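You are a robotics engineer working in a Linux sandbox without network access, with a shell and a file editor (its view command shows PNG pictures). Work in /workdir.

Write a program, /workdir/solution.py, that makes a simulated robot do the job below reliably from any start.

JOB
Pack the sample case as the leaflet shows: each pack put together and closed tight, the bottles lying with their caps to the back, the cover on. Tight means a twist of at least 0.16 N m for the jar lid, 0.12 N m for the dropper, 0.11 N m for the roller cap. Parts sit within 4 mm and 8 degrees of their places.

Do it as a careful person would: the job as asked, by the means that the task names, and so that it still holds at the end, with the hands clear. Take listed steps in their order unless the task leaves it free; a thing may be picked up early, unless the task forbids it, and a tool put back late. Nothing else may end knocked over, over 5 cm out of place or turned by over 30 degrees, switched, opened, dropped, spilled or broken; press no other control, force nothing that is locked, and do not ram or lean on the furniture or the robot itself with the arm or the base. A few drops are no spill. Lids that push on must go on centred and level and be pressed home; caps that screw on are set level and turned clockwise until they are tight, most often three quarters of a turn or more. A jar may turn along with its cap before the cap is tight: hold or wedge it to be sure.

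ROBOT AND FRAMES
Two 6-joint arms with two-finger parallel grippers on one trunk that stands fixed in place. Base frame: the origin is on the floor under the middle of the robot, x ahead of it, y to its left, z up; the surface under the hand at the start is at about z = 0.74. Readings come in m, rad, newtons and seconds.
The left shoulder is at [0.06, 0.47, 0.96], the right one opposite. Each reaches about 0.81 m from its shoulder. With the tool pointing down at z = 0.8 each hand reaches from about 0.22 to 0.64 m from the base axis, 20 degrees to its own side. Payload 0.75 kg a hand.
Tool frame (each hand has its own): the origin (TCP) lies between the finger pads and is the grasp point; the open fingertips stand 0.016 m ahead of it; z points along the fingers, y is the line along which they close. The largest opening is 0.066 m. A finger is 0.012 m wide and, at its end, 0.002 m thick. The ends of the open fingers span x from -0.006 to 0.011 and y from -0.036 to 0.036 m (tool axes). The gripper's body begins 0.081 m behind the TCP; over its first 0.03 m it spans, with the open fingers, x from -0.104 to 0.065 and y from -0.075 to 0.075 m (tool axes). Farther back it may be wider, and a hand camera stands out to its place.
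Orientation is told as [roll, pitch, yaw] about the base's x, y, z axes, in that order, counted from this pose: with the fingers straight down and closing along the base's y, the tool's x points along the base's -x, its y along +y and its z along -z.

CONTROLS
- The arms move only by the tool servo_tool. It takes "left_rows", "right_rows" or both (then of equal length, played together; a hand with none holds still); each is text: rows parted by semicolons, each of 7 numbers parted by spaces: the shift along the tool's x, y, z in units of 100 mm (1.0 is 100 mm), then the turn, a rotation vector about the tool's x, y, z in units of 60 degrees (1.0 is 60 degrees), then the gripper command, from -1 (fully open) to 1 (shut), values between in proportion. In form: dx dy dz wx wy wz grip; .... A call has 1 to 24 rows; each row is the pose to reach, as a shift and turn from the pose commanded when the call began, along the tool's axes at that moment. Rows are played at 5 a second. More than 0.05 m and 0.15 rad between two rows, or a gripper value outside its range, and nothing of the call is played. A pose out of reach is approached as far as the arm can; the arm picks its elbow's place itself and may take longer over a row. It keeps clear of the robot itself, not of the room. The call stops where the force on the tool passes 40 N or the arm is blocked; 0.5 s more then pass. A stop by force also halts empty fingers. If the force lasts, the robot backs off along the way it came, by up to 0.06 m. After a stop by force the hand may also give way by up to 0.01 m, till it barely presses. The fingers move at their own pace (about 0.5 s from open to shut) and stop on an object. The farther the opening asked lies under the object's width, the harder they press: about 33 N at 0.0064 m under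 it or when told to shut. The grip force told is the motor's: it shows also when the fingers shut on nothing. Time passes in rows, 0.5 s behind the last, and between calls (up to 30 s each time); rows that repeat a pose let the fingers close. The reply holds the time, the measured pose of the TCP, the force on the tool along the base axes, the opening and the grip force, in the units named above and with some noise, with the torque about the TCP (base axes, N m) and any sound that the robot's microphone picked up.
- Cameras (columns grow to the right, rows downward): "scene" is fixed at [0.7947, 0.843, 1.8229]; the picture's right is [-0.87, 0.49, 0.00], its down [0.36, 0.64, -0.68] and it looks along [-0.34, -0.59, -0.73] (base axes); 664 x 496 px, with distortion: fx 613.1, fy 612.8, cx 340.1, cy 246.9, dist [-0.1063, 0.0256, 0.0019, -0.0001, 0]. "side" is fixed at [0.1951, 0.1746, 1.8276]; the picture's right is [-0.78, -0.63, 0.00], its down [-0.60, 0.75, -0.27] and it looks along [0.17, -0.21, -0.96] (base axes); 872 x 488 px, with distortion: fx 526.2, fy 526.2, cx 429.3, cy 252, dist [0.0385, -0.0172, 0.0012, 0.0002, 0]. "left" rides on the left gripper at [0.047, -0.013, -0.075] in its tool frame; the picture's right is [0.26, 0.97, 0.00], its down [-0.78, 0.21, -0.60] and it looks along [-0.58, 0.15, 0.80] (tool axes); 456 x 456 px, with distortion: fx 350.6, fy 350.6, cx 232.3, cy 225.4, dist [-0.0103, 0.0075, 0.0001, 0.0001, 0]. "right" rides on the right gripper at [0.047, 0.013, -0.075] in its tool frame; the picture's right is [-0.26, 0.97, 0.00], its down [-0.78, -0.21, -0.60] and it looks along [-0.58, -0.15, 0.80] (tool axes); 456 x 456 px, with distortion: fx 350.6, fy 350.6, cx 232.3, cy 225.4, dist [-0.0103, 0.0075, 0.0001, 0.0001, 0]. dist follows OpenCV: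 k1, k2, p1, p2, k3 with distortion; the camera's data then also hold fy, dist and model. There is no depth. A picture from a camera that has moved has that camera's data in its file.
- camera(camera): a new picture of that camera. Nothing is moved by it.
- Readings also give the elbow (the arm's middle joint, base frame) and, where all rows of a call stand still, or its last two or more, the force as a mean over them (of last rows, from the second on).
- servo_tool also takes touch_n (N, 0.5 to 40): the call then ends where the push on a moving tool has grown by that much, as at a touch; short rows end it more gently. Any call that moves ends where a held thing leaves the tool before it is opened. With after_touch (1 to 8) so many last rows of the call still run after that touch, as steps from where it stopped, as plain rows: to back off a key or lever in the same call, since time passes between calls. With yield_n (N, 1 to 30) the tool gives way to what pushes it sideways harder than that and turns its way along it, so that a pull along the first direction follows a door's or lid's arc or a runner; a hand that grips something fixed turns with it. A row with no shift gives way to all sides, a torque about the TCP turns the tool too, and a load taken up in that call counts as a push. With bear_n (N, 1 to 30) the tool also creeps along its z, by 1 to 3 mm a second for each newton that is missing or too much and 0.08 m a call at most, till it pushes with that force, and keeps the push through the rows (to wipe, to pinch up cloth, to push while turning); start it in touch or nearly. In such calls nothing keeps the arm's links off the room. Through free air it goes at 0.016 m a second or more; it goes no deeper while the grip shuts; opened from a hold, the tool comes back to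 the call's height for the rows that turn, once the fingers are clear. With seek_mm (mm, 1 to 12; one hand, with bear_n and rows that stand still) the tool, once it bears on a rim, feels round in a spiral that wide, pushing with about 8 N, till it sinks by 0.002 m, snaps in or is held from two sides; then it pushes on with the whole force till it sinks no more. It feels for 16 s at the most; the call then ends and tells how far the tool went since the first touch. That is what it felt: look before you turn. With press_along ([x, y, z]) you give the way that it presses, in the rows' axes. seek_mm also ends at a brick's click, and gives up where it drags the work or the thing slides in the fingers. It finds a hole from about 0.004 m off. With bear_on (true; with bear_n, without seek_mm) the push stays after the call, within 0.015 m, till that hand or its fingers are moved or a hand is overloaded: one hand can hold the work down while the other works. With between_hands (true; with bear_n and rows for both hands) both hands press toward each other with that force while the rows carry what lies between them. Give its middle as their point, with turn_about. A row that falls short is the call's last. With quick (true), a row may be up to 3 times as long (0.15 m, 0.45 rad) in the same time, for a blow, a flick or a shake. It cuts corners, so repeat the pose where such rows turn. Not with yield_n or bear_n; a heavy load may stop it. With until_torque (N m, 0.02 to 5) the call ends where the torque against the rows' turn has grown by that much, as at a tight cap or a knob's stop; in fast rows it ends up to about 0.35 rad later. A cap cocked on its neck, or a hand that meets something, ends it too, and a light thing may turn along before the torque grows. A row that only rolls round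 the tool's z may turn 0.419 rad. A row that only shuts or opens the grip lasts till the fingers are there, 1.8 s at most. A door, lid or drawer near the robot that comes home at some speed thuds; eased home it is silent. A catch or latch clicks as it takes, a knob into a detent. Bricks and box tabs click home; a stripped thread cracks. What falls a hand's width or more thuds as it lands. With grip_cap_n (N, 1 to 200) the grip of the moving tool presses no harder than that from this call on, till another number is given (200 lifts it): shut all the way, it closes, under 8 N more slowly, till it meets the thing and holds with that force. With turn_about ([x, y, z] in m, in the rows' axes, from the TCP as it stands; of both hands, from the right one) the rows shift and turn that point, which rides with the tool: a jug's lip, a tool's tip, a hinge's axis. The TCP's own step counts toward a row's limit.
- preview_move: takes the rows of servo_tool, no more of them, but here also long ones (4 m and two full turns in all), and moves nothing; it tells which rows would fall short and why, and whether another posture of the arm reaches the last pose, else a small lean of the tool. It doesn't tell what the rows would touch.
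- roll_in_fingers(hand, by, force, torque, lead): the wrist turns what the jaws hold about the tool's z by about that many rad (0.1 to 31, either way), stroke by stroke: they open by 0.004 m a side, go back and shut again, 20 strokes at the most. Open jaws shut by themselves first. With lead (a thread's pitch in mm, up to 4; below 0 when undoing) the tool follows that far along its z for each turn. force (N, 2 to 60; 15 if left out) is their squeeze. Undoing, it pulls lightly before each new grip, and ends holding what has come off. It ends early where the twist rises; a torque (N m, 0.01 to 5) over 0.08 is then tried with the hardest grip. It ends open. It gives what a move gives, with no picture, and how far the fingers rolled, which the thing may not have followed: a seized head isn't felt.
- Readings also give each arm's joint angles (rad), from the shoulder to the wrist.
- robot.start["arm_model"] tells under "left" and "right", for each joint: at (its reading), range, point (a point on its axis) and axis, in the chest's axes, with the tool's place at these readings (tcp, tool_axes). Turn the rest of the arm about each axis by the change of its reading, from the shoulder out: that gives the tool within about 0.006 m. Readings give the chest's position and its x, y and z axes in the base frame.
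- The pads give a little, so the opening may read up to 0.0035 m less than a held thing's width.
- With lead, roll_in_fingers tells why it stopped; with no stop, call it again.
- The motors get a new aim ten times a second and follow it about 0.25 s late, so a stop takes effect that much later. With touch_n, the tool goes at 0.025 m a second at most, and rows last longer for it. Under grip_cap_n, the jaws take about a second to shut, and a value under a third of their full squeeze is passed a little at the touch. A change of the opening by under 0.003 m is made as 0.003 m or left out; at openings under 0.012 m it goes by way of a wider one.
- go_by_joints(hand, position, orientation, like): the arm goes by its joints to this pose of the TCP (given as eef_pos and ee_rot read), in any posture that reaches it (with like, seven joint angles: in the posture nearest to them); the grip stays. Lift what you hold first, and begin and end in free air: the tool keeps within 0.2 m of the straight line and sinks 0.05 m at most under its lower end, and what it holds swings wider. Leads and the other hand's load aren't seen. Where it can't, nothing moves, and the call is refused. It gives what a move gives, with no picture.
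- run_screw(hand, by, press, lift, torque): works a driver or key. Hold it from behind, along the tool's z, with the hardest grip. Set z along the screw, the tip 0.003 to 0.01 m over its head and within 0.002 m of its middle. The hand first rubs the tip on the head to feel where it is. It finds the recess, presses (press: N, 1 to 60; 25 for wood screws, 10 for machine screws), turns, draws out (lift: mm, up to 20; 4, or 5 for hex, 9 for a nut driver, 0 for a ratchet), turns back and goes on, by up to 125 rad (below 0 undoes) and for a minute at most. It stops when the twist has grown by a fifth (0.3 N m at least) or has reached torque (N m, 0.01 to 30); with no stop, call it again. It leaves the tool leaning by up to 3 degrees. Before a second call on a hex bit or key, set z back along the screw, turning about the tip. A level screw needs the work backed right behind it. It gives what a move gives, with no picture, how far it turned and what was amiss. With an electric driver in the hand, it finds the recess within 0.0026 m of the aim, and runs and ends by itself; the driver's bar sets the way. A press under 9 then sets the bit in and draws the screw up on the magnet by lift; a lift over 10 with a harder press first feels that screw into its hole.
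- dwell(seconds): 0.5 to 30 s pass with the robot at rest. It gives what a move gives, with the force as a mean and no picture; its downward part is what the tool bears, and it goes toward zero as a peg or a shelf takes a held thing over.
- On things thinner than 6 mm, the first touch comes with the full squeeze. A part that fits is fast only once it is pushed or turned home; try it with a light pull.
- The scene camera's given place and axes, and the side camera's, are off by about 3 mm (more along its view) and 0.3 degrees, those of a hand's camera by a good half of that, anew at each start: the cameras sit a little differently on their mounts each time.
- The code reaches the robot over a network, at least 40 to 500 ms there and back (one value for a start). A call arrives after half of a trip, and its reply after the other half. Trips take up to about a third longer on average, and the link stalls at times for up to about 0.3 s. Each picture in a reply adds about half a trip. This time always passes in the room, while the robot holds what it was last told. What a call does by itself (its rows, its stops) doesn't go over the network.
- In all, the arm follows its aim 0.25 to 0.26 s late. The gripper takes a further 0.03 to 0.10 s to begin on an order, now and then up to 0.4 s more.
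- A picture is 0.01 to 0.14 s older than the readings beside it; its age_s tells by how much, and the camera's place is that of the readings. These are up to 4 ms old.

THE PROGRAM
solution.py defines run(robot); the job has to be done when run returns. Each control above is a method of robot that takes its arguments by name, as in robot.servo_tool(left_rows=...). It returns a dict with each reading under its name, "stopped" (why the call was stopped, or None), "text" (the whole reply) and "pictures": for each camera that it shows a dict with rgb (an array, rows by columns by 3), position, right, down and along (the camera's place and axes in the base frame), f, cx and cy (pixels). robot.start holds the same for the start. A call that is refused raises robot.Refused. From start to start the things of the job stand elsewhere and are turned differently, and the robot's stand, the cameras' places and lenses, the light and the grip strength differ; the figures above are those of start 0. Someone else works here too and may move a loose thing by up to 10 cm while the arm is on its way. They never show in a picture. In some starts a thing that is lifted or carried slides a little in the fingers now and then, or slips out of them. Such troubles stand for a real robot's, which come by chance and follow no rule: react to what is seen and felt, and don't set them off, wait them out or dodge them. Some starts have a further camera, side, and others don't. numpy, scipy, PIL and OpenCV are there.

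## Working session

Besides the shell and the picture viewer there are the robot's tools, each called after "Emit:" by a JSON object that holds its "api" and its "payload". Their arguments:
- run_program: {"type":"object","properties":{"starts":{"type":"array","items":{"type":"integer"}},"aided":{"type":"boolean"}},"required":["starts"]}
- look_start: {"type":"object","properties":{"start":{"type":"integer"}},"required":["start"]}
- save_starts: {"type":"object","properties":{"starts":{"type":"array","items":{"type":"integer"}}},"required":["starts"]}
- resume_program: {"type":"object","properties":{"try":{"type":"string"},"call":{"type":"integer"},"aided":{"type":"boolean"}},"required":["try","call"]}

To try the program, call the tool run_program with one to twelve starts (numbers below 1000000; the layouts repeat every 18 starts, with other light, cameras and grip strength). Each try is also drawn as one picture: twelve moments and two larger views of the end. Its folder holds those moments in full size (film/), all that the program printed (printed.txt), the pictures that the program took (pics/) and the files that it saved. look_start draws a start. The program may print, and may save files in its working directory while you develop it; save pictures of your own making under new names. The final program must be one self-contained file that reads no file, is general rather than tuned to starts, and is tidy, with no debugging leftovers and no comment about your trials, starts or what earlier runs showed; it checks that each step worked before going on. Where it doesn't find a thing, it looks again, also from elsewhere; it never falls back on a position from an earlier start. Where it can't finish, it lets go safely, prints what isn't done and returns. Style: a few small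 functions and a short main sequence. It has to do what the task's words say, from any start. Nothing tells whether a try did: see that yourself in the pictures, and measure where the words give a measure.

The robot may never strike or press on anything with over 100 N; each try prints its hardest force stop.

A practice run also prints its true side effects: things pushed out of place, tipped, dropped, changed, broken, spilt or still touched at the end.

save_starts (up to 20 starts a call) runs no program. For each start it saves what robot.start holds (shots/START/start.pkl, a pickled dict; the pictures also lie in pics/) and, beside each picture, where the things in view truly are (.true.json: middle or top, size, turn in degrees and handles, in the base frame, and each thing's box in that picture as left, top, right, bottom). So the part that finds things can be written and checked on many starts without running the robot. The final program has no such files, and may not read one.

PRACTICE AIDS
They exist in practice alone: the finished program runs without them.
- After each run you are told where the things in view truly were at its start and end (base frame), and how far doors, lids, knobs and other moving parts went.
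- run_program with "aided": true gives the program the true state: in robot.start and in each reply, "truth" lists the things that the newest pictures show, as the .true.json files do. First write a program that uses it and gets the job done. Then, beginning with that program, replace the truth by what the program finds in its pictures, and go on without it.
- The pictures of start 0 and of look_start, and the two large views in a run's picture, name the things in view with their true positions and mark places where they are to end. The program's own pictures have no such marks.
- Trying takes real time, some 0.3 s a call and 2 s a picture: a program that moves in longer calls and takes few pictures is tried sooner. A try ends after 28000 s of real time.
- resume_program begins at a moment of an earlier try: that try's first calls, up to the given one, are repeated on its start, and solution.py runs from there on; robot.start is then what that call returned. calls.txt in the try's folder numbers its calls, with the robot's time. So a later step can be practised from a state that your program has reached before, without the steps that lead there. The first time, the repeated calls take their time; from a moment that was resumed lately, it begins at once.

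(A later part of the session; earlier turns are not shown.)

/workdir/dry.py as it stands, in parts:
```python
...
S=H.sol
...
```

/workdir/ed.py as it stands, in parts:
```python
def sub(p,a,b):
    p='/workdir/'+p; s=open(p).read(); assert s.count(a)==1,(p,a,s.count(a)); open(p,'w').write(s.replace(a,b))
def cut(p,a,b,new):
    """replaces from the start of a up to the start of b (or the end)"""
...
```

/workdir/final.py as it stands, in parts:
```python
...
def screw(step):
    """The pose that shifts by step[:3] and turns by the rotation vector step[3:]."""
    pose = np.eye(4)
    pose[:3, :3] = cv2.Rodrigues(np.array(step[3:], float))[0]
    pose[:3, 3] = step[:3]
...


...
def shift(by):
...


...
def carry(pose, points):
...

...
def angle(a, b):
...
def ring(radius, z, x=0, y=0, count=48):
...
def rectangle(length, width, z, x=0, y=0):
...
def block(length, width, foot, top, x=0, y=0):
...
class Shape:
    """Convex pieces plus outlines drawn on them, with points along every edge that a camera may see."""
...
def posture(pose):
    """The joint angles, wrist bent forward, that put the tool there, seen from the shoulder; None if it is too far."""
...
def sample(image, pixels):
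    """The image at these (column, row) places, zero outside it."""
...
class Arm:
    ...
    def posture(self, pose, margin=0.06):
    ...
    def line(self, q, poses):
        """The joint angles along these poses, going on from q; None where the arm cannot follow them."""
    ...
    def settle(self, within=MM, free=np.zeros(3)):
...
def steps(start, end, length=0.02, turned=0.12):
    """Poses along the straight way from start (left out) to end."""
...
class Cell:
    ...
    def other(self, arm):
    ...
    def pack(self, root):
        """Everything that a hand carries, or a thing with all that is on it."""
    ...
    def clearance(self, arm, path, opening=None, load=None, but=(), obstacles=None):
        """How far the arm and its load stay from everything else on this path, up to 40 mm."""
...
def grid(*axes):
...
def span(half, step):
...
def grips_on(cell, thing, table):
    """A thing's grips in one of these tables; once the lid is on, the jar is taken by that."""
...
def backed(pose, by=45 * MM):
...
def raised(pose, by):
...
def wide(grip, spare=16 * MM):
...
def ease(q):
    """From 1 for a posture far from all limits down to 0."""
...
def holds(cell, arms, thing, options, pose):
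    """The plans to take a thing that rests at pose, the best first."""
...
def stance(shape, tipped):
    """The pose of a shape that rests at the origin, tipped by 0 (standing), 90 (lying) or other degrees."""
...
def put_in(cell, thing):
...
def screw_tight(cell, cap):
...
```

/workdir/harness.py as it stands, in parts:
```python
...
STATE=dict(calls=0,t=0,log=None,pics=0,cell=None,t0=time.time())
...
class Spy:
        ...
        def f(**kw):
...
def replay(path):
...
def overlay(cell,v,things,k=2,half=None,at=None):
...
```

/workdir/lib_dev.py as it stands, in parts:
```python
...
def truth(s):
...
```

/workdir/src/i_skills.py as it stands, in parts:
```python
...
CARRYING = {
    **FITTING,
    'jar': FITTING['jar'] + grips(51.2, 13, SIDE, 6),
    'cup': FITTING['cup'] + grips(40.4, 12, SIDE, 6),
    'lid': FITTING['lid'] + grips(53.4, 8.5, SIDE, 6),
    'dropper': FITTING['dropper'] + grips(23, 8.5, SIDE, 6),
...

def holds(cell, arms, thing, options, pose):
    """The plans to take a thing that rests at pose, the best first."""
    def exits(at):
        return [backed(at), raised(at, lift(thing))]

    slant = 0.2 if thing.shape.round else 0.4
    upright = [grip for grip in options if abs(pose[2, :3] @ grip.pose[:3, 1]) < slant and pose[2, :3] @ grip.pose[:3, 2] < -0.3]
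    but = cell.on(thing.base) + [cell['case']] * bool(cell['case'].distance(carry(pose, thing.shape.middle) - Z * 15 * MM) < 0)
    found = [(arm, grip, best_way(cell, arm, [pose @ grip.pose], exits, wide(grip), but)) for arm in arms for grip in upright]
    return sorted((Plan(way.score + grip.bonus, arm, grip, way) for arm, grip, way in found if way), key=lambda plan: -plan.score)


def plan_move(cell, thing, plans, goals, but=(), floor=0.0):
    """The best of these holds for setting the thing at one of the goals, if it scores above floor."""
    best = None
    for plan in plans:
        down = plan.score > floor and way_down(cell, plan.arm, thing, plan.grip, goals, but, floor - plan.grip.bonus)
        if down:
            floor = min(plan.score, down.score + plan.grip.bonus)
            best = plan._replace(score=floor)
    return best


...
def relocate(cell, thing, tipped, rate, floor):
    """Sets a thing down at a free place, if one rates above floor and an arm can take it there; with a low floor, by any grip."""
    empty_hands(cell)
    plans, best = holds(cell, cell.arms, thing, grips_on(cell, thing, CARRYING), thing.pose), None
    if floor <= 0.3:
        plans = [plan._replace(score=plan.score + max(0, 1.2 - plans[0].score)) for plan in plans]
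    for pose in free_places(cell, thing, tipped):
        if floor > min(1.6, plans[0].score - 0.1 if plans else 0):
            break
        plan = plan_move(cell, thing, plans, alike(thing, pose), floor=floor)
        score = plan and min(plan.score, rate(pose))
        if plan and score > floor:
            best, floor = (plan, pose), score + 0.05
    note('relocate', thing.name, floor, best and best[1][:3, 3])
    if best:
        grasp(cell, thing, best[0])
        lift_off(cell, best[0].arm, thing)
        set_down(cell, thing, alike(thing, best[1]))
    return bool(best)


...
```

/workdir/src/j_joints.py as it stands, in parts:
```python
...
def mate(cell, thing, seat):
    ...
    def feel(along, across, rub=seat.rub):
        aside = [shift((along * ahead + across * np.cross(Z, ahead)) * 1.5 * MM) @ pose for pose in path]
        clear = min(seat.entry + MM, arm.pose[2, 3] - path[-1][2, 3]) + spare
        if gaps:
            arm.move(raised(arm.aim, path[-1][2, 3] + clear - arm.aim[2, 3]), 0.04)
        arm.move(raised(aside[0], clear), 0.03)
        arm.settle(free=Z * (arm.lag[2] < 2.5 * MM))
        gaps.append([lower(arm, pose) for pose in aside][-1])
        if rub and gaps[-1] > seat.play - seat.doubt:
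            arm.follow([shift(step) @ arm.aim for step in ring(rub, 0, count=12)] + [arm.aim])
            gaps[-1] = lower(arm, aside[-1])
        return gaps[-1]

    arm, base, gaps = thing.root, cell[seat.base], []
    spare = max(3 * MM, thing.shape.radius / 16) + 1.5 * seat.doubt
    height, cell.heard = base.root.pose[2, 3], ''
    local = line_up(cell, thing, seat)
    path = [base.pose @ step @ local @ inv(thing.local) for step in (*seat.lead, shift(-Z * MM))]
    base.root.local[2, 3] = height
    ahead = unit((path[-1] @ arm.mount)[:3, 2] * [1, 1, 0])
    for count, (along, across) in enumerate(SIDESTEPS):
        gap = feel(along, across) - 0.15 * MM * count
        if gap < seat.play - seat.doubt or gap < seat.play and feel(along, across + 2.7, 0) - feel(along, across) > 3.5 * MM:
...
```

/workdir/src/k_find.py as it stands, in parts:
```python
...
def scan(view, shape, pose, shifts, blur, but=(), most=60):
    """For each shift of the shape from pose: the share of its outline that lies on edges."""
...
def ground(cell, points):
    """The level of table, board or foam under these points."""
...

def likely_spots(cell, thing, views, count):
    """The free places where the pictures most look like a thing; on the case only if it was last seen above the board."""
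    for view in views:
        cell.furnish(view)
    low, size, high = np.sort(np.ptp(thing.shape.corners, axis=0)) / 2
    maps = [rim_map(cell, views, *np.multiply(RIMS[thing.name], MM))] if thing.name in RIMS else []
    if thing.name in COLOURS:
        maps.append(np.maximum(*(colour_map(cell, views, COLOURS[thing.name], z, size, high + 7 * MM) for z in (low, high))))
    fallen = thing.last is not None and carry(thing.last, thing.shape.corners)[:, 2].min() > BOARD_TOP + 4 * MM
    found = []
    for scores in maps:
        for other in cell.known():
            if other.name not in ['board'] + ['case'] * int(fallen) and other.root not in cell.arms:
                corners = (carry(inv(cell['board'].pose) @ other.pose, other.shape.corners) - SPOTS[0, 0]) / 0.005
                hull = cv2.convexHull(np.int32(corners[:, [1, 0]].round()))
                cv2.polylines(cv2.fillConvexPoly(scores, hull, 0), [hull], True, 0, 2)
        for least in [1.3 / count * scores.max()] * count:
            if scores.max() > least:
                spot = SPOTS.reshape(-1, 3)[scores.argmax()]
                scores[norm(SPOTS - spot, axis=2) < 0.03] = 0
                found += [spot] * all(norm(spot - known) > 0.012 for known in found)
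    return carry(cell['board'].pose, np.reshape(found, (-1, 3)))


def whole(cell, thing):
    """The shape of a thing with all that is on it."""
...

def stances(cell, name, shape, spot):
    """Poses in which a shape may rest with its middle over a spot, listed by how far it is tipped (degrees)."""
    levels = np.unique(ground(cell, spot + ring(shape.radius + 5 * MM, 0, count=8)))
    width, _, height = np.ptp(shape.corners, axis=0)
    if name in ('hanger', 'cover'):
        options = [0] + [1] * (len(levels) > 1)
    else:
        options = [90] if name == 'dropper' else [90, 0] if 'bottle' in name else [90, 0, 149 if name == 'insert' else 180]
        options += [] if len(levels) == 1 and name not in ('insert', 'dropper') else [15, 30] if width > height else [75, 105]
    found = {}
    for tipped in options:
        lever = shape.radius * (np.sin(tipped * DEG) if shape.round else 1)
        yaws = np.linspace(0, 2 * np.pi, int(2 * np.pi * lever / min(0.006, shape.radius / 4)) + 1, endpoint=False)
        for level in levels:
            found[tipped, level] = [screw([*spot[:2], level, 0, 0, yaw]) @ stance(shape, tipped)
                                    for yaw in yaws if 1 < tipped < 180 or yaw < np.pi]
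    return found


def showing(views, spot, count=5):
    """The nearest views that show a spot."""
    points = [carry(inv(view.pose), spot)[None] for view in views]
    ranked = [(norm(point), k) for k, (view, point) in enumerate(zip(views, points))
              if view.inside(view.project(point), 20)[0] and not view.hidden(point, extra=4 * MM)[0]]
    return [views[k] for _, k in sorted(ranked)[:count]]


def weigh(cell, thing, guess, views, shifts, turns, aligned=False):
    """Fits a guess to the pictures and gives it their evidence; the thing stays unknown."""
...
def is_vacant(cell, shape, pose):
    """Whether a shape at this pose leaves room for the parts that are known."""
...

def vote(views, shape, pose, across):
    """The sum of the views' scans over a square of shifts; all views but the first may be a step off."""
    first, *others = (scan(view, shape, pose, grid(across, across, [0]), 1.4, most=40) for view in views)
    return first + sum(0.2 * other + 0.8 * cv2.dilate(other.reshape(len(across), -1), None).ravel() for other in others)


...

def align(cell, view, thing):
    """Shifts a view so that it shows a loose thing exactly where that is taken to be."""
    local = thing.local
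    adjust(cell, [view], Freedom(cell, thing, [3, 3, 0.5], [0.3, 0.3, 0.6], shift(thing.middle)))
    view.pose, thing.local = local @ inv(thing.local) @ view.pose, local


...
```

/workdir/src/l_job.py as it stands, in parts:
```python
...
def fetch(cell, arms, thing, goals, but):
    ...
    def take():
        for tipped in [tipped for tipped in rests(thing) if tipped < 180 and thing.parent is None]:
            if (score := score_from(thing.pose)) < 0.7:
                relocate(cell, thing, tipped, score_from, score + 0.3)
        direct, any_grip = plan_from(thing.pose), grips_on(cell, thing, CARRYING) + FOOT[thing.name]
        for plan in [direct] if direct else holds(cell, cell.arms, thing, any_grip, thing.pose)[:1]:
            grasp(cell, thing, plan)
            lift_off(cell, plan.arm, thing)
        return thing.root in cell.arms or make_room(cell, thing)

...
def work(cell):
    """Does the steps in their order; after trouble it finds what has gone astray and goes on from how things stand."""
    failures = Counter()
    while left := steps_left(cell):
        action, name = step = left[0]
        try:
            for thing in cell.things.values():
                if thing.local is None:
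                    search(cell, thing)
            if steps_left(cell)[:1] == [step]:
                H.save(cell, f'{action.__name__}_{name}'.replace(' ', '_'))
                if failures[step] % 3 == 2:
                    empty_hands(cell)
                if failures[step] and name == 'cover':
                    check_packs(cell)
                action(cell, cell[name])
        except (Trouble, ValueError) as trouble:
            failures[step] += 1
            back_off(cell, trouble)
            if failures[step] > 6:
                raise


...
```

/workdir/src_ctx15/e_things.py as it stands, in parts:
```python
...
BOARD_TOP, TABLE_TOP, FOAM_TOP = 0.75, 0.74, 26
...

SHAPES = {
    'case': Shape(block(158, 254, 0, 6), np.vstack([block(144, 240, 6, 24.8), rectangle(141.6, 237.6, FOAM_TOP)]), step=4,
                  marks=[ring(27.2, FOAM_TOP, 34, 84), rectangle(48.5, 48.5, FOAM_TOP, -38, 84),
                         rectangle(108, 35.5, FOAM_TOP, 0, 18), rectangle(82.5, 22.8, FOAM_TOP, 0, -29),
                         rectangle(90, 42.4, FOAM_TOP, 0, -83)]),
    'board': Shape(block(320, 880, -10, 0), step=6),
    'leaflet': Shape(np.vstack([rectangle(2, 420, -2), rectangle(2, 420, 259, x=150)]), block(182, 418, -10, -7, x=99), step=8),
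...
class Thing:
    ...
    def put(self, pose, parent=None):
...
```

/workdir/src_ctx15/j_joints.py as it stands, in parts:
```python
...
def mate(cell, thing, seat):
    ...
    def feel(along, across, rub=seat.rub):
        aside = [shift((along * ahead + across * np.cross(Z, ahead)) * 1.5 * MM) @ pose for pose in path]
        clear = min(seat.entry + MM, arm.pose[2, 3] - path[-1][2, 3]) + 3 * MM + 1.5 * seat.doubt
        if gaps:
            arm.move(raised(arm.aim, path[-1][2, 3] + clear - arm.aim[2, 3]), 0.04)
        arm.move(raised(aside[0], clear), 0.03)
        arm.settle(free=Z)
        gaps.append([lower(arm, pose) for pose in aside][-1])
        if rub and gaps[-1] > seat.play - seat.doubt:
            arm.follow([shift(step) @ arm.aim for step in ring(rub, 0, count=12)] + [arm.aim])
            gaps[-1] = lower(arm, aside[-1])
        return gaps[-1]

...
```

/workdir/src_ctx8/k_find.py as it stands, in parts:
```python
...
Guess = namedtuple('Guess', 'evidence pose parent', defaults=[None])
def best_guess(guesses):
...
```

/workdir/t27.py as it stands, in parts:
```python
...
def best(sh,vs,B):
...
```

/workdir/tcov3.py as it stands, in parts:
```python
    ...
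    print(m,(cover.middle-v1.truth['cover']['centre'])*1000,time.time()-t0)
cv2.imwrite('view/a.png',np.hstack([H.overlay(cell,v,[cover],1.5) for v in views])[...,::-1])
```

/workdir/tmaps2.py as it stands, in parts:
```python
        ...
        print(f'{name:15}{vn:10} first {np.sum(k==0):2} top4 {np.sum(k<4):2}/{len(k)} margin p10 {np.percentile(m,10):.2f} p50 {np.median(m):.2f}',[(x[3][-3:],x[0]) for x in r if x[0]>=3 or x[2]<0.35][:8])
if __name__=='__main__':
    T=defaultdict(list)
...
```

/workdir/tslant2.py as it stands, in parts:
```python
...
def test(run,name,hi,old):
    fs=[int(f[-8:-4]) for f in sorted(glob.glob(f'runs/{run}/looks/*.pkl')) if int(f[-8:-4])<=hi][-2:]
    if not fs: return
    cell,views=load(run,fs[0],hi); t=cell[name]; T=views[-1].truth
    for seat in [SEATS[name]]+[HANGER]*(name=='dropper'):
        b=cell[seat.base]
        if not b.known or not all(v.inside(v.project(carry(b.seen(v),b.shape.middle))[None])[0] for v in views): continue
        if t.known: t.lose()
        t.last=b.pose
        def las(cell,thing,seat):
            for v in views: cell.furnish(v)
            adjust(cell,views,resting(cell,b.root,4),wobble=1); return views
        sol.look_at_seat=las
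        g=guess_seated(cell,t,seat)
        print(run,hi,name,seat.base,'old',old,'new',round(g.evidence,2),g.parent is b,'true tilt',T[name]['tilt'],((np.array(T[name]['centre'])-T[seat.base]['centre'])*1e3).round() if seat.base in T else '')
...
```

```bash
cd /workdir; python3 - <<'EOF'
from ed import *
sub('src/e_things.py',"""SHAPES = {
    'case': Shape(block(158, 254, 0, 6), np.vstack([block(144, 240, 6, 24.8), rectangle(141.6, 237.6, FOAM_TOP)]), step=4,
                  marks=[ring(27.2, FOAM_TOP, 34, 84), rectangle(48.5, 48.5, FOAM_TOP, -38, 84),
                         rectangle(108, 35.5, FOAM_TOP, 0, 18), rectangle(82.5, 22.8, FOAM_TOP, 0, -29),
                         rectangle(90, 42.4, FOAM_TOP, 0, -83)]),
""","""POCKETS = [ring(27.2, 12, 34, 84), rectangle(48.5, 48.5, 17, -38, 84), rectangle(108, 35.5, 12.8, 0, 18),
           rectangle(82.5, 22.8, 17, 0, -29), rectangle(90, 42.4, 14.5, 0, -83)]
SHAPES = {
    'case': Shape(block(158, 254, 0, 6), np.vstack([block(144, 240, 6, 24.8), rectangle(141.6, 237.6, FOAM_TOP)]), step=4,
                  marks=[floor * (X + Y) + Z * FOAM_TOP for floor in POCKETS]),
""")
cut('src/k_find.py','def stances(','def showing(','''def headings(shape, tipped, spot, level):
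    """A shape that is tipped by so many degrees, on a level and with its middle over a spot, turned every way."""
    lever = shape.radius * (np.sin(tipped * DEG) if shape.round else 1)
    yaws = np.linspace(0, 2 * np.pi, int(2 * np.pi * lever / min(0.006, shape.radius / 4)) + 1, endpoint=False)
    return [screw([*spot[:2], level, 0, 0, yaw]) @ stance(shape, tipped) for yaw in yaws if 1 < tipped < 180 or yaw < np.pi]


def stances(cell, name, shape, spot):
    """How far a shape may be tipped (degrees) and on what levels it may rest with its middle over a spot."""
    levels = np.unique(ground(cell, spot + ring(shape.radius + 5 * MM, 0, count=8)))
    width, _, height = np.ptp(shape.corners, axis=0)
    if name in ('hanger', 'cover'):
        options = [0] + [1] * (len(levels) > 1)
    else:
        options = [90] if name == 'dropper' else [90, 0] if 'bottle' in name else [90, 0, 149 if name == 'insert' else 180]
        options += [] if len(levels) == 1 and name not in ('insert', 'dropper') else [15, 30] if width > height else [75, 105]
    return itertools.product(options, levels)


''')
cut('src/k_find.py','def vote(','def align(','''def vote(views, shape, pose, shifts):
    """The sum of the views' scans over a square of shifts; all views but the first may be a step off."""
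    first, *others = (scan(view, shape, pose, shifts, 1.4, most=40) for view in views)
    side = round(len(shifts) ** 0.5)
    return first + sum(0.2 * other + 0.8 * cv2.dilate(other.reshape(side, side), None).ravel() for other in others)


def relief(case, parts):
    """A map of the heights of the case, with its pockets and these parts, in steps of 1 mm with the middle at 250."""
    heights = np.zeros((500, 500), np.float32)
    pieces = [carry(inv(case.pose) @ part.pose, piece * MM) / MM for part in parts for piece in part.shape.pieces]
    for piece in [*case.shape.pieces, *POCKETS, *sorted(pieces, key=lambda piece: piece[:, 2].max())]:
        cv2.fillConvexPoly(heights, cv2.convexHull(np.int32(piece[:, :2].round() + 250)), piece[:, 2].max() * MM)
    return cv2.erode(heights, None)[..., None]


def tumbles(cell, shape, spot, views, shifts):
    """The likeliest poses near a spot for a shape that has come to rest aslant in a pocket of the case or on a pack."""
    case, found = cell['case'], []
    heights = relief(case, [part for part in cell.on(case) if part is not case])
    for tipped in range(15, 180, 15):
        for pose in headings(shape, tipped, spot, BOARD_TOP + FOAM_TOP * MM):
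            points = carry(inv(case.pose) @ pose, shape.points[np.argsort(shape.points @ pose[2, :3])])
            under = points[np.unique((points[:, :2] / (4 * MM)).round() @ [1, 1j], return_index=True)[1]]
            under = under + (shifts @ case.pose[:3, :3])[:, None]
            rises = (sample(heights, under[..., :2] / MM + 250)[..., 0] - under[..., 2]).max(1)
            scores = vote(views, shape, pose, shifts + np.outer(rises, Z)) * (abs(rises) > 2 * MM)
            found.append((scores.max(), tipped, shift(shifts[scores.argmax()] + Z * rises[scores.argmax()]) @ pose))
    return sorted(found, key=lambda row: -row[0])[:6]


def guess_near(cell, thing, spot, views):
    """The pose near a spot that the edges speak for most."""
    shape = whole(cell, thing)
    height = min(np.ptp(shape.corners, axis=0)) * (1.2 if thing.name == 'cover' else 0.5)
    views = showing(views, np.r_[spot[:2], ground(cell, spot) + height])
    across = span(min(0.01 + 0.3 * shape.radius, 0.026), 0.002)
    shifts, firsts, others = grid(across, across, [0]), [], []
    for tipped, level in stances(cell, thing.name, shape, spot) if views else ():
        poses = headings(shape, tipped, spot, level)
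        scores = np.array([vote(views, shape, pose, shifts) for pose in poses])
        for found in (firsts, others, others):
            k, j = np.unravel_index(scores.argmax(), scores.shape)
            found.append((scores[k, j], tipped, shift(shifts[j]) @ poses[k]))
            scores[np.ix_([pose[:3, 2] @ poses[k][:3, 2] > 0.7 for pose in poses], norm(shifts - shifts[j], axis=1) < 0.003)] = 0
    if views and has_fallen(thing) and thing.name != 'cover' and ground(cell, spot) > BOARD_TOP:
        firsts += tumbles(cell, shape, spot, views, shifts)
    guesses = [weigh(cell, thing, Guess(1 if tipped in (0, 90) else 0.85, pose), views, [2, 2, 0.3 + tilt / 3], [tilt, tilt, 5])
               for _, tipped, pose in firsts + sorted(others, key=lambda row: -row[0])[:4]
               for tilt in [8 if tipped % 90 else 0.1]]
    return best_guess(guess for guess in guesses if is_vacant(cell, shape, guess.pose))


''')
sub('src/k_find.py',"""    fallen = thing.last is not None and carry(thing.last, thing.shape.corners)[:, 2].min() > BOARD_TOP + 4 * MM
""","")
sub('src/k_find.py',"['case'] * int(fallen)","['case'] * has_fallen(thing)")
sub('src/k_find.py','''def likely_spots(cell, thing, views, count):
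    """The free places where the pictures most look like a thing; on the case only if it was last seen above the board."""''','''def has_fallen(thing):
    """Whether a lost thing was last seen above the board."""
    return thing.last is not None and bool(carry(thing.last, thing.shape.corners)[:, 2].min() > BOARD_TOP + 4 * MM)


def likely_spots(cell, thing, views, count):
    """The free places where the pictures most look like a thing; on the case only if it has fallen."""''')
EOF
cat > ttum.py <<'EOF'
import harness as H,glob,sys,numpy as np,time,pickle,cv2
s=H.sol
def load(run,lo,hi):
    fs=[f for f in sorted(glob.glob(f'runs/{run}/looks/*.pkl')) if lo<=int(f[-8:-4])<=hi]
    pairs=[H.replay(f) for f in fs]; cell=pairs[-1][0]; views=[v for _,v in pairs if v.arm]
    for v in views:
        m={'left':cell.left,'right':cell.right}; v.arm=m[v.arm.name]; v.hands={m[h.name]:p for h,p in v.hands.items()}
    return cell,views
if __name__=='__main__':
    run,name,lo,hi=sys.argv[1],sys.argv[2],int(sys.argv[3]),int(sys.argv[4])
    cell,views=load(run,lo,hi); th=cell[name]; H.STATE['quiet']=1
    if th.local is not None: th.local=th.parent=None
    t=views[-1].truth[name]; print(t['centre'],t['tilt'],t['yaw'],len(views)); best=s.Guess(0,None)
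    for spot in s.likely_spots(cell,th,views,5):
        t0=time.time(); g=s.guess_near(cell,th,spot,views); best=s.best_guess([best,g])
        if g.pose is not None: print((spot-t['centre']).round(3)[:2],round(g.evidence,2),((s.carry(g.pose,th.shape.middle)-t['centre'])*1000).round(1),round(s.angle(g.pose[:3,2],s.Z)/s.DEG),round(time.time()-t0,1))
    th.put(best.pose); vs=s.showing(views,th.middle)
    cv2.imwrite('view/a.png',np.hstack([H.overlay(cell,v,cell.on(th),1.3,100) for v in vs])[...,::-1])
EOF
python3 ttum.py 061_start252 jar 517 532;python3 ttum.py 061_start252 jar 517 549; python3 ttum.py 061_start252 jar 880 918
```

```text
[0.575, 0.102, 0.788] 31 175.0 6
[0.005 0.01 ] 9.85 [-5.6  0.8 -1.6] 29 9.7
[-0.08  0.01] 2.18 [-77.3   4.2 -17. ] 12 9.8
[-0.02 -0.13] 1.26 [ -21.8 -144.7    7.5] 44 2.2
[-0.055 -0.135] 1.13 [ -47.2 -110.6   11.4] 54 3.5
[-0.03  -0.005] 3.02 [-11.    2.8   3.9] 0 7.5
[-0.24  0.05] 0.89 [-261.7   45.2  -21.9] 27 0.7
[-0.1  -0.27] -1.82 [-104.2 -248.8  -11.5] 90 0.6
[-0.24  -0.145] 0.04 [-262.8 -156.6  -18.6] 17 2.1
[-0.24  -0.225] -0.08 [-261.4 -236.8  -12.1] 29 1.5
[0.575, 0.102, 0.788] 31 175.0 11
[0.005 0.005] 10.26 [-5.5  0.7 -1.4] 28 9.8
[-0.08  0.01] 0.27 [-76.1  18.4 -17.4] 13 10.0
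[-0.055 -0.135] 1.13 [ -47.2 -110.6   11.4] 54 3.6
[-0.02 -0.13] 1.26 [ -21.8 -144.7    7.5] 44 2.2
[-0.03  -0.005] 1.52 [-10.1   4.    8.8] 13 7.4
[0.091 0.115] 1.04 [105.6  99.4 -11.1] 29 1.4
[-0.234  0.095] 0.96 [-246.2   89.7  -13.3] 35 0.8
[-0.1  -0.27] -1.82 [-104.2 -248.8  -11.5] 90 0.6
[0.576, 0.102, 0.791] 68 -97.0 12
[-0.006 -0.   ] 7.77 [-5.8  1.3  0.7] 63 7.8
[-0.071  0.015] 0.33 [-77.   12.1 -21.2] 13 9.7
[-0.051 -0.13 ] 1.02 [ -47.2 -129.    18.7] 120 7.3
[-0.016 -0.13 ] 0.53 [ -25.2 -121.5   19. ] 138 4.6
[-0.235  0.11 ] 0.07 [-234.6  126.6  -31.5] 25 0.7
[-0.24  0.08] 0.78 [-257.5   97.6  -24.2] 38 0.7
[-0.016 -0.015] 7.22 [-5.9  0.8  0.2] 64 7.7
[-0.236 -0.05 ] -0.31 [-258.3  -59.2  -25.2] 33 2.0
[-0.241 -0.135] 0.81 [-256.3 -148.   -22.6] 41 2.0
```

```bash
cd /workdir; python3 - <<'EOF'
import glob,re,collections,numpy as np
D=collections.defaultdict(list)
for f in sorted(glob.glob('runs/05[4-9]*/log.txt')+glob.glob('runs/06*/log.txt')):
    for l in open(f):
        m=re.match(r'\[(\d+) .*\]   held ([a-z ]+) \[(.+?)\] ([-\d.]+) (\[.*\])',l)
        if m:
            ev=max(map(float,m[3].split(','))); D[m[2]].append((ev,float(m[4]),f[5:17],m[1],m[5]))
for n,v in D.items():
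    e=np.array([x[0] for x in v]); print(n,len(v),np.percentile(e,[0.5,2,5,25,50]).round(1),[(x[0],x[2][4:],x[3]) for x in sorted(v)[:5]])
EOF
```

```text
jar 313 [0.8 1.8 2.  2.9 3.9] [(-0.05, 'start252', '774'), (-0.01, 'start252', '780'), (1.44, 'start221', '465'), (1.7, 'start257', '582'), (1.76, 'start136', '496')]
cup 189 [6.6 6.8 7.1 7.6 7.9] [(6.38, 'start261', '334'), (6.64, 'start137', '342'), (6.68, 'start137', '338'), (6.73, 'start268', '322'), (6.81, 'start135', '329')]
liner 197 [4.8 5.7 6.  6.7 7. ] [(4.38, 'start215', '427'), (4.81, 'start215', '431'), (5.56, 'start215', '435'), (5.6, 'start252', '404'), (5.67, 'start138', '494')]
lid 194 [4.2 4.3 4.6 5.1 5.6] [(4.1, 'start138', '539'), (4.22, 'start224', '418'), (4.23, 'start137', '422'), (4.29, 'start225', '404'), (4.3, 'start217', '410')]
dropper 188 [2.8 3.5 4.2 4.9 5.2] [(2.63, 'start218', '572'), (2.8, 'start216', '588'), (3.32, 'start207', '542'), (3.32, 'start218', '576'), (3.63, 'start236', '609')]
dropper bottle 359 [1.9 2.9 3.3 4.2 5.1] [(1.12, 'start264', '678'), (1.26, 'start221', '733'), (2.11, 'start263', '717'), (2.41, 'start254', '594'), (2.42, 'start233', '701')]
insert 233 [1.  2.4 2.8 3.5 4. ] [(0.91, 'start131', '907'), (0.95, 'start131', '911'), (1.02, 'start131', '917'), (1.95, 'start256', '824'), (2.36, 'start263', '778')]
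roller cap 222 [2.8 3.2 3.5 4.1 4.6] [(1.21, 'start267', '828'), (2.78, 'start141', '1371'), (2.8, 'start264', '1025'), (3.09, 'start236', '910'), (3.16, 'start138', '1106')]
roller bottle 325 [2.  2.6 3.3 4.9 5.7] [(0.41, 'start204', '889'), (1.72, 'start203', '761'), (2.14, 'start218', '1041'), (2.33, 'start257', '827'), (2.42, 'start131', '791')]
perfume bottle 263 [2.1 2.7 3.1 3.9 4.6] [(1.93, 'start220', '1202'), (1.98, 'start137', '1105'), (2.36, 'start129', '1117'), (2.55, 'start269', '1159'), (2.63, 'start259', '1178')]
perfume cap 184 [2.2 2.4 2.5 3.  3.5] [(1.81, 'start215', '1365'), (2.2, 'start267', '1059'), (2.25, 'start206', '924'), (2.25, 'start231', '1074'), (2.43, 'start250', '1090')]
compact 166 [3.8 4.7 6.  7.1 7.9] [(3.09, 'start265', '1144'), (3.96, 'start218', '1330'), (4.07, 'start201', '1228'), (4.72, 'start138', '1532'), (4.75, 'start264', '1434')]
```

```bash
cd /workdir; cat > ttum2.py <<'EOF'
from dry import *
import ttum,io,sys
real={k:S.__dict__[k] for k in()}
for lo,hi,pose in pickle.load(open('tum.pkl','rb')):
    cell,_=pickle.load(open(glob.glob('runs/061_start252/cp_0605*')[0],'rb'))
    cell['jar'].put(pose); log=io.StringIO(); H.STATE.update(log=log)
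    for a in cell.arms: a.q=a.goal
    try: S.put_in(cell,cell['jar']); S.screw_tight(cell,cell['lid']); print('ok')
    except Trouble as e: print(e)
    print('\n'.join(l[:120] for l in log.getvalue().splitlines() if any(w in l for w in('grasp','reloc','meeting'))))
EOF
python3 - <<'EOF'
import sys; sys.path.insert(0,'/workdir')
from ttum import *
out=[]
for lo,hi in((517,532),(880,918)):
    cell,views=load('061_start252',lo,hi); th=cell['jar']; th.local=th.parent=None; H.STATE['quiet']=1
    out.append((lo,hi,s.guess_near(cell,th,s.likely_spots(cell,th,views,5)[0],views).pose))
pickle.dump(out,open('tum.pkl','wb'))
EOF
python3 ttum2.py
```

```text
ok
[0 0s cpu3] relocate jar 1.729 [0.43, 0.28, 0.75]
[0 0s cpu3] grasp jar left 1.679 [-0.75, 0.74, -0.3, 0.55, 0.72, 1.84]
[24 42s cpu4] grasp jar left 1.733 [-0.77, 0.37, 0.42, 0.75, 0.81, 1.25]
[48 75s cpu5] grasp lid left 1.383 [-0.75, 0.8, -0.45, 0.48, 0.87, -1.01]
[61 94s cpu6] meeting 189 1.799 [-0.54, 0.63, 0.23, -1.97, 1.5, 2.43] [0.75, 0.66, 0.41, 2.56, 1.46, -2.71]
found no way to take the jar to its seat
[74 120s cpu6] relocate jar 0.3 None
```

```bash
cd /workdir; cat > ttum3.py <<'EOF'
from dry import *
import io,sys
lo,hi,pose=pickle.load(open('tum.pkl','rb'))[1]
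cell,_=pickle.load(open(glob.glob('runs/061_start252/cp_0605*')[0],'rb'))
th=cell['jar']; th.put(pose)
for a in cell.arms: a.q=a.goal
print(pose.round(3),cell['leaflet'].pose[:2,3])
opts=grips_on(cell,th,CARRYING)
up=[g for g in opts if abs(pose[2,:3]@g.pose[:3,1])<0.2 and pose[2,:3]@g.pose[:3,2]<-0.3]
print(len(opts),len(up))
for g in up:
    p=pose@g.pose
    for a in cell.arms:
        q=a.posture(p)
        if q is not None:
            print(a.name,p[:3,2].round(2),p[:3,1].round(2),round(ease(q),2),[a.line(q,steps(p,e)) is not None for e in(backed(p),raised(p,.04))],round(cell.clearance(a,[q],wide(g),np.zeros((0,3)),[cell['board'],*cell.on(th),cell.other(a)])*1000,1))
print(len(holds(cell,cell.arms,th,opts,pose)))
EOF
python3 ttum3.py
```

```text
[[ 0.066 -0.933  0.354  0.565]
 [ 0.468  0.342  0.815  0.09 ]
 [-0.881  0.112  0.459  0.784]
 [ 0.     0.     0.     1.   ]] [0.68007215 0.02550448]
504 44
0
```

```bash
cd /workdir; python3 - <<'EOF'
from ed import *
sub('src/i_skills.py',"def holds(cell, arms, thing, options, pose):","def holds(cell, arms, thing, options, pose, slant=0.2):")
sub('src/i_skills.py',"""    slant = 0.2 if thing.shape.round else 0.4
""","""    slant += 0 if thing.shape.round else 0.2
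""")
sub('src/i_skills.py',"""def plan_move(""",'''def any_holds(cell, thing, options):
    """The plans for either hand to take a thing from where it is; with the fingers closing aslant if need be."""
    return holds(cell, cell.arms, thing, options, thing.pose) or holds(cell, cell.arms, thing, options, thing.pose, 0.55)


def plan_move(''')
sub('src/i_skills.py',"plans, best = holds(cell, cell.arms, thing, grips_on(cell, thing, CARRYING), thing.pose), None","plans, best = any_holds(cell, thing, grips_on(cell, thing, CARRYING)), None")
sub('src/l_job.py',"holds(cell, cell.arms, thing, any_grip, thing.pose)[:1]","any_holds(cell, thing, any_grip)[:1]")
sub('src/j_joints.py',"arm.settle(free=Z * (arm.lag[2] < 2.5 * MM))","arm.settle(free=Z)")
sub('src/j_joints.py',"thing.shape.radius / 16)","thing.shape.radius / 13)")
sub('src/l_job.py',"if failures[step] > 6:","if failures[step] > 10:")
EOF
python3 ttum2.py; cat fuzz.py
```

```text
ok
[0 0s cpu3] relocate jar 1.729 [0.43, 0.28, 0.75]
[0 0s cpu3] grasp jar left 1.679 [-0.75, 0.74, -0.3, 0.55, 0.72, 1.84]
[24 42s cpu4] grasp jar left 1.733 [-0.77, 0.37, 0.42, 0.75, 0.81, 1.25]
[48 75s cpu5] grasp lid left 1.383 [-0.75, 0.8, -0.45, 0.48, 0.87, -1.01]
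[61 94s cpu6] meeting 189 1.799 [-0.54, 0.63, 0.23, -1.97, 1.5, 2.43] [0.75, 0.66, 0.41, 2.56, 1.46, -2.71]
ok
[74 120s cpu7] relocate jar 1.215 [0.41, 0.33, 0.75]
[74 120s cpu7] grasp jar left 1.165 [-0.59, 0.79, -0.49, -0.01, 0.92, 1.58]
[97 155s cpu8] grasp jar left 1.733 [-0.68, 0.52, 0.15, 0.46, 1.25, 0.75]
[121 188s cpu8] grasp lid left 1.383 [-0.75, 0.8, -0.45, 0.48, 0.87, -1.01]
[134 207s cpu9] meeting 243 1.874 [-0.41, 0.54, -0.15, -1.42, 1.45, 0.51] [1.18, 0.52, 0.29, -2.61, 1.11, -2.65]
"""dev: one step of the job, planned with a thing displaced or fallen: python3 fuzz.py from to [-v]"""
from dry import *
import sys,io,traceback
import signal
def _late(*a): raise TimeoutError()
signal.signal(signal.SIGALRM,_late)
ALL=list(JOB)
def make(seed):
    r=np.random.default_rng(seed); n=int(r.integers(18)); cell=layout(n,int(r.integers(2)))
    k=int(r.choice([i for i,(a,_) in enumerate(ALL) if a is put_in]+[4,6,11]))
    for a,name in ALL[:k]:
        th=cell[name]
        if a is put_in: th.parent,th.local=cell[SEATS[name].base],SEATS[name].poses[0]
        else: th.local,th.tight=shift(Z*HOME[name]*MM),True
    a,name=ALL[k]; th=cell[name]; base=cell[SEATS[name].base]
    if a is not put_in: th=base
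    elif 'bottle' in base.name and r.uniform()<.3: th=base
    fell=r.uniform()<.7 or th.parent is not None
    origin=th.middle[:2] if r.uniform()<.6 or not fell else (th.middle[:2]+base.middle[:2])/2 if r.uniform()<.5 else np.array([cell['board'].pose[0,3]-.07,cell['board'].pose[1,3]])
    shape=whole(cell,th); others=[o for o in cell.known() if not th.bears(o) and o.name!='board']
    opts=[0] if th.name=='cover' else [90] if th.name=='dropper' else [0,90,90] if 'bottle' in th.name else [90,90,90,0] if th.name=='insert' else [0,0,180,90] if th.name in('jar','cup','compact','lid') else [0,180] if th.name=='liner' else [0,90,90,180]
    tipped=int(r.choice(opts)) if fell else int(90*round(angle(th.pose[:3,2],Z)/DEG/90))
    for _ in range(500):
        spot=np.r_[origin+heading(r.uniform(0,7))[:2]*r.uniform(.0,.11),0]; yaw=r.uniform(0,7)
        pose=screw([*spot[:2],0,0,0,yaw])@stance(shape,tipped); pts=carry(pose,shape.corners); lv=ground(cell,pts)
        if lv.max()!=lv.min() and tipped==90 or lv.max()>.76 or carry(inv(cell['board'].pose),spot)[0]<-.155: continue
        if lv.max()!=ground(cell,spot): continue
        pose=raised(pose,lv.max()); pts=carry(pose,shape.points)
        if all(o.distance(pts).min()>(.002 if fell else .01) and shape.distance(carry(inv(pose)@o.pose,o.shape.points)).min()>.002 for o in others): break
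    else: return None
    th.put(pose); return cell,k,f"L{n} {a.__name__[:5]} {name}{'' if th.name==name else ' /'+th.name} tip {tipped} {'fell' if fell else 'moved'} at {th.middle.round(3).tolist()} yaw {yaw/DEG%360:.0f}"
if __name__=='__main__':
  for seed in eval(sys.argv[1]):
    log=io.StringIO(); H.STATE.update(log=None if '-v' in sys.argv else log,calls=0,t=0,pics=0); t0=time.time(); res='OK'
    if not (m:=make(seed)): continue
    cell,k,text=m; S.JOB=ALL[:k+1+(ALL[k][0] is screw_tight and k==4)]; S.print=lambda *a:None
    signal.alarm(240)
    try: S.work(cell)
    except Trouble as e: res=f'FAIL {e}'
    except Exception as e: res='CRASH '+repr(e)+' '+' < '.join(f'{f.name}:{f.lineno}' for f in traceback.extract_tb(e.__traceback__)[::-1][:5])
    L=log.getvalue().splitlines()
    print(seed,res,'|',text,'| calls',H.STATE['calls'],'cpu',round(time.time()-t0),'grasps',sum('grasp' in l for l in L),'meet',sum('meeting' in l for l in L),list(dict.fromkeys(l.split('TROUBLE')[1] for l in L if 'TROUBLE' in l)),flush=True)
```

```bash
cd /workdir; for s in 261 267 262 264; do echo == $s; grep -v "  adjust" runs/061_start$s/log.txt | grep -B7 -A9 "TROUBLE \(found no\|missed\|the roller bottle\)" | cut -c1-190; done
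```

```text
== 261
[774 1504s cpu245] == put_in_roller_cap
[780 1513s cpu246] stand_ready roller bottle 1.935
[780 1513s cpu246] relocate roller cap 1.826 [0.38, -0.3, 0.76]
[780 1513s cpu246] grasp roller cap right 1.861 [0.17, 0.31, 0.52, 0.02, 0.98, 0.07]
[784 1522s cpu246]     true? roller cap d=[-1.1, -2.3, 0.2] tilt 90/90 yaw -176/4
[788 1527s cpu246]   closed on roller cap 19.1 [0.67, -0.68, 0.64]
[791 1530s cpu247]   held roller cap [4.27, 4.22, 3.86] 0.598 [1.0, -0.2, -2.4, -0.0, 0.5, -0.0]
[791 1530s cpu247] TROUBLE found no way to set the roller cap down
[794 1534s cpu247] == put_in_roller_cap
[794 1534s cpu247] stand_ready roller bottle 1.935
[794 1534s cpu337] meeting 7999 0.0 None None
[794 1534s cpu388] meeting 1218 1.456 [0.82, 0.91, -0.86, 1.36, 1.62, 1.78] [-0.93, -0.09, 0.08, -0.2, 1.08, -1.83]
[797 1570s cpu388]   held roller cap [3.96, 4.01, 3.77] 0.594 [0.4, -0.2, -0.5, -0.1, -0.2, -0.2]
[804 1580s cpu388]   closed on roller cap 19.1 [0.12, -0.05, 1.19]
[808 1584s cpu388]   held roller cap [4.15, 4.09, 3.8] 0.578 [0.2, -0.1, -0.1, 0.1, 0.3, -0.0]
[808 1584s cpu436] meeting 7999 0.0 None None
[812 1626s cpu437]   held roller cap [3.69, 3.56, 3.33] 0.531 [-1.2, -0.4, 0.1, -0.0, 0.4, -0.0]
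== 267
[799 1583s cpu227] == put_in_roller_cap
[808 1597s cpu228] stand_ready roller bottle 1.909
[808 1597s cpu229] relocate roller cap 1.615 [0.49, -0.42, 0.76]
[808 1597s cpu229] grasp roller cap right 1.565 [0.28, 0.51, 0.17, 0.38, 0.86, 1.51]
[812 1607s cpu229]     true? roller cap d=[-1.5, -3.0, 0.2] tilt 90/90 yaw 94/-86
[816 1613s cpu229]   closed on roller cap 19.2 [-0.95, -0.67, 0.22]
[819 1616s cpu230]   held roller cap [3.85, 3.81, 3.08] 0.528 [1.0, -0.4, -2.8, -0.1, 0.9, 0.3]
[819 1616s cpu230] TROUBLE found no way to set the roller cap down
[822 1620s cpu230] == put_in_roller_cap
[822 1620s cpu230] stand_ready roller bottle 1.909
[822 1620s cpu312] meeting 7999 0.0 None None
[822 1620s cpu353] meeting 1360 1.428 [1.3, 0.74, 0.1, -2.21, 1.29, -1.2] [-0.84, 0.14, 0.1, -0.24, 0.91, -2.48]
[828 1666s cpu354]   held roller cap [1.21, 0.89, 1.04] 0.265 [-0.2, 0.5, 2.0, 0.3, 1.6, -0.4]
[835 1678s cpu354]   closed on roller cap 19.2 [-0.1, 0.07, 1.05]
[839 1682s cpu354]   held roller cap [4.0, 3.95, 3.65] 0.561 [0.2, 0.1, 0.1, -0.7, 0.1, 0.0]
[839 1682s cpu386] meeting 7999 0.0 None None
[846 1735s cpu389]   held roller cap [3.87, 3.8, 3.44] 0.538 [-1.0, 0.1, 0.1, 0.7, 0.2, 0.0]
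== 262
[593 1128s cpu215] grasp dropper bottle right 1.128 [-0.28, 0.46, 0.27, 0.29, 0.93, -2.09]
[597 1137s cpu216]     true? dropper bottle d=[-5.0, -3.0, 0.0] tilt 90/90 yaw -90/-179
[601 1141s cpu216]   closed on dropper bottle 31.1 [0.83, -1.01, 0.87]
[604 1144s cpu216]   held dropper bottle [5.71, 5.66, 5.37] 0.553 [0.4, -0.3, -0.5, 0.2, 0.5, 0.7]
[609 1155s cpu216]   held dropper bottle [3.19, 3.1, 2.81] 0.352 [0.1, 0.3, 1.1, -0.0, -0.9, -0.1]
[613 1160s cpu216]     lowered [0.5, 0.6] [-0.34, -0.44, -2.66] tips -45.874 over 2.656
[616 1163s cpu217] grasp dropper right 1.266 [0.38, 0.74, -0.53, 0.1, 1.21, 2.42]
[616 1163s cpu229] TROUBLE found no free way
[620 1180s cpu229] == put_in_dropper
[631 1198s cpu230] stand_ready dropper bottle 1.931
[631 1198s cpu231] grasp dropper right 1.266 [0.38, 0.74, -0.53, 0.1, 1.21, 2.42]
[636 1208s cpu231]     true? dropper d=[-0.6, -5.5, 0.8] tilt 0/0
[640 1213s cpu231]   closed on dropper 21.9 [-1.69, -1.42, -2.02]
[643 1216s cpu231]   held dropper [4.88, 4.79, 4.46] 0.543 [-0.3, 0.5, -0.8, -0.3, 0.1, -0.3]
[647 1224s cpu231]   held dropper [5.28, 5.24, 4.82] 0.579 [1.0, -0.7, -1.4, -0.6, 0.2, 0.2]
[653 1228s cpu232]   held dropper [5.3, 5.24, 4.94] 0.58 [-0.1, -0.0, -0.1, 0.6, -0.4, 0.1]
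[653 1228s cpu232]     true? dropper d=[-1.6, -3.0, 3.1] tilt 1/1 dropper bottle d=[-1.4, -2.7, 0.4] tilt 0/0
--
[809 1455s cpu245]     true? insert d=[-4.0, -3.1, 0.6] tilt 90/90 yaw 100/-79
[813 1460s cpu245]   closed on insert 13.8 [-1.19, 1.18, 0.64]
[816 1462s cpu246]   held insert [3.03, 2.94, 2.76] 0.446 [-0.6, -0.2, 0.5, 0.2, -1.6, 0.3]
[821 1470s cpu246]   held insert [3.13, 4.34, 4.07] 0.608 [1.2, 0.2, 0.6, -0.2, -1.4, -0.2]
[824 1473s cpu246]   held insert [4.29, 4.22, 3.91] 0.59 [0.3, -0.2, -0.4, -0.0, 0.0, -0.3]
[824 1473s cpu246]     true? insert d=[-1.9, -4.1, -1.2] tilt 0/3 roller bottle d=[-2.1, -4.4, 1.1] tilt 0/0
[832 1480s cpu246]     lowered [-0.8, 0.5, 0.3, 0.3, -0.3] [-1.29, 0.13, -2.58] tips 20.38 over 2.58
[834 1481s cpu246] TROUBLE the roller bottle is not where it was
[860 1515s cpu248] found roller bottle [3.49] 2.951
[915 1594s cpu251] found roller bottle [3.26] 2.425
[970 1673s cpu256] found roller bottle [4.72] 5.497
[970 1673s cpu256]     true? roller bottle d=[-1.6, -5.9, 0.6] tilt 0/0
[970 1673s cpu256] == put_in_insert
[970 1673s cpu256] stand_ready roller bottle 1.776
[975 1682s cpu256]   held insert [4.37, 4.32, 4.02] 0.59 [0.0, 0.1, 0.2, -0.1, -0.2, -0.1]
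[980 1686s cpu256]   held insert [4.08, 4.02, 3.72] 0.569 [-0.1, -0.0, -0.1, -0.1, 0.3, -0.2]
[980 1686s cpu256]     true? insert d=[-1.1, -3.0, -1.3] tilt 0/3 roller bottle d=[-0.2, -4.4, 0.5] tilt 0/0
== 264
[947 1742s cpu238]   said servo_tool ['heard: snap'] 
[947 1742s cpu238]     press 13 [-11.4, -3.5, 18.4] [2.02, 2.37, 87.21] heard: snap
[949 1745s cpu238] == put_in_roller_cap
[960 1765s cpu238] stand_ready roller bottle 1.897
[960 1765s cpu239] grasp roller cap right 1.786 [0.52, 0.7, -0.17, 0.35, 0.85, -1.18]
[964 1775s cpu239]     true? roller cap d=[-2.9, 5.4, 0.1] tilt 90/90 yaw -97/83
[968 1781s cpu239]   closed on roller cap 0.0 [-14.21, 2.7, -12.75]
[968 1781s cpu239] TROUBLE missed the roller cap
[995 1822s cpu241] found roller cap [3.4] 4.313
[995 1822s cpu241]     true? roller cap d=[-2.3, 4.7, 0.0] tilt 90/90 yaw 88/-180
[1003 1837s cpu242]   ends roller cap [[0.58, 0.13], [0.5, 0.01]] FLIP
[1003 1837s cpu242] == put_in_roller_cap
[1014 1856s cpu243] stand_ready roller bottle 1.897
[1014 1856s cpu243] grasp roller cap right 1.795 [0.54, 0.67, -0.11, 0.38, 0.85, -1.3]
[1018 1867s cpu243]     true? roller cap d=[-3.1, 4.7, 0.0] tilt 90/90 yaw -90/-180
[1022 1873s cpu243]   closed on roller cap 19.0 [-2.17, -1.54, -0.05]
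[1025 1875s cpu244]   held roller cap [2.76, 2.8, 2.46] 0.423 [-0.4, 0.6, -2.1, 0.2, -0.8, 0.6]
```

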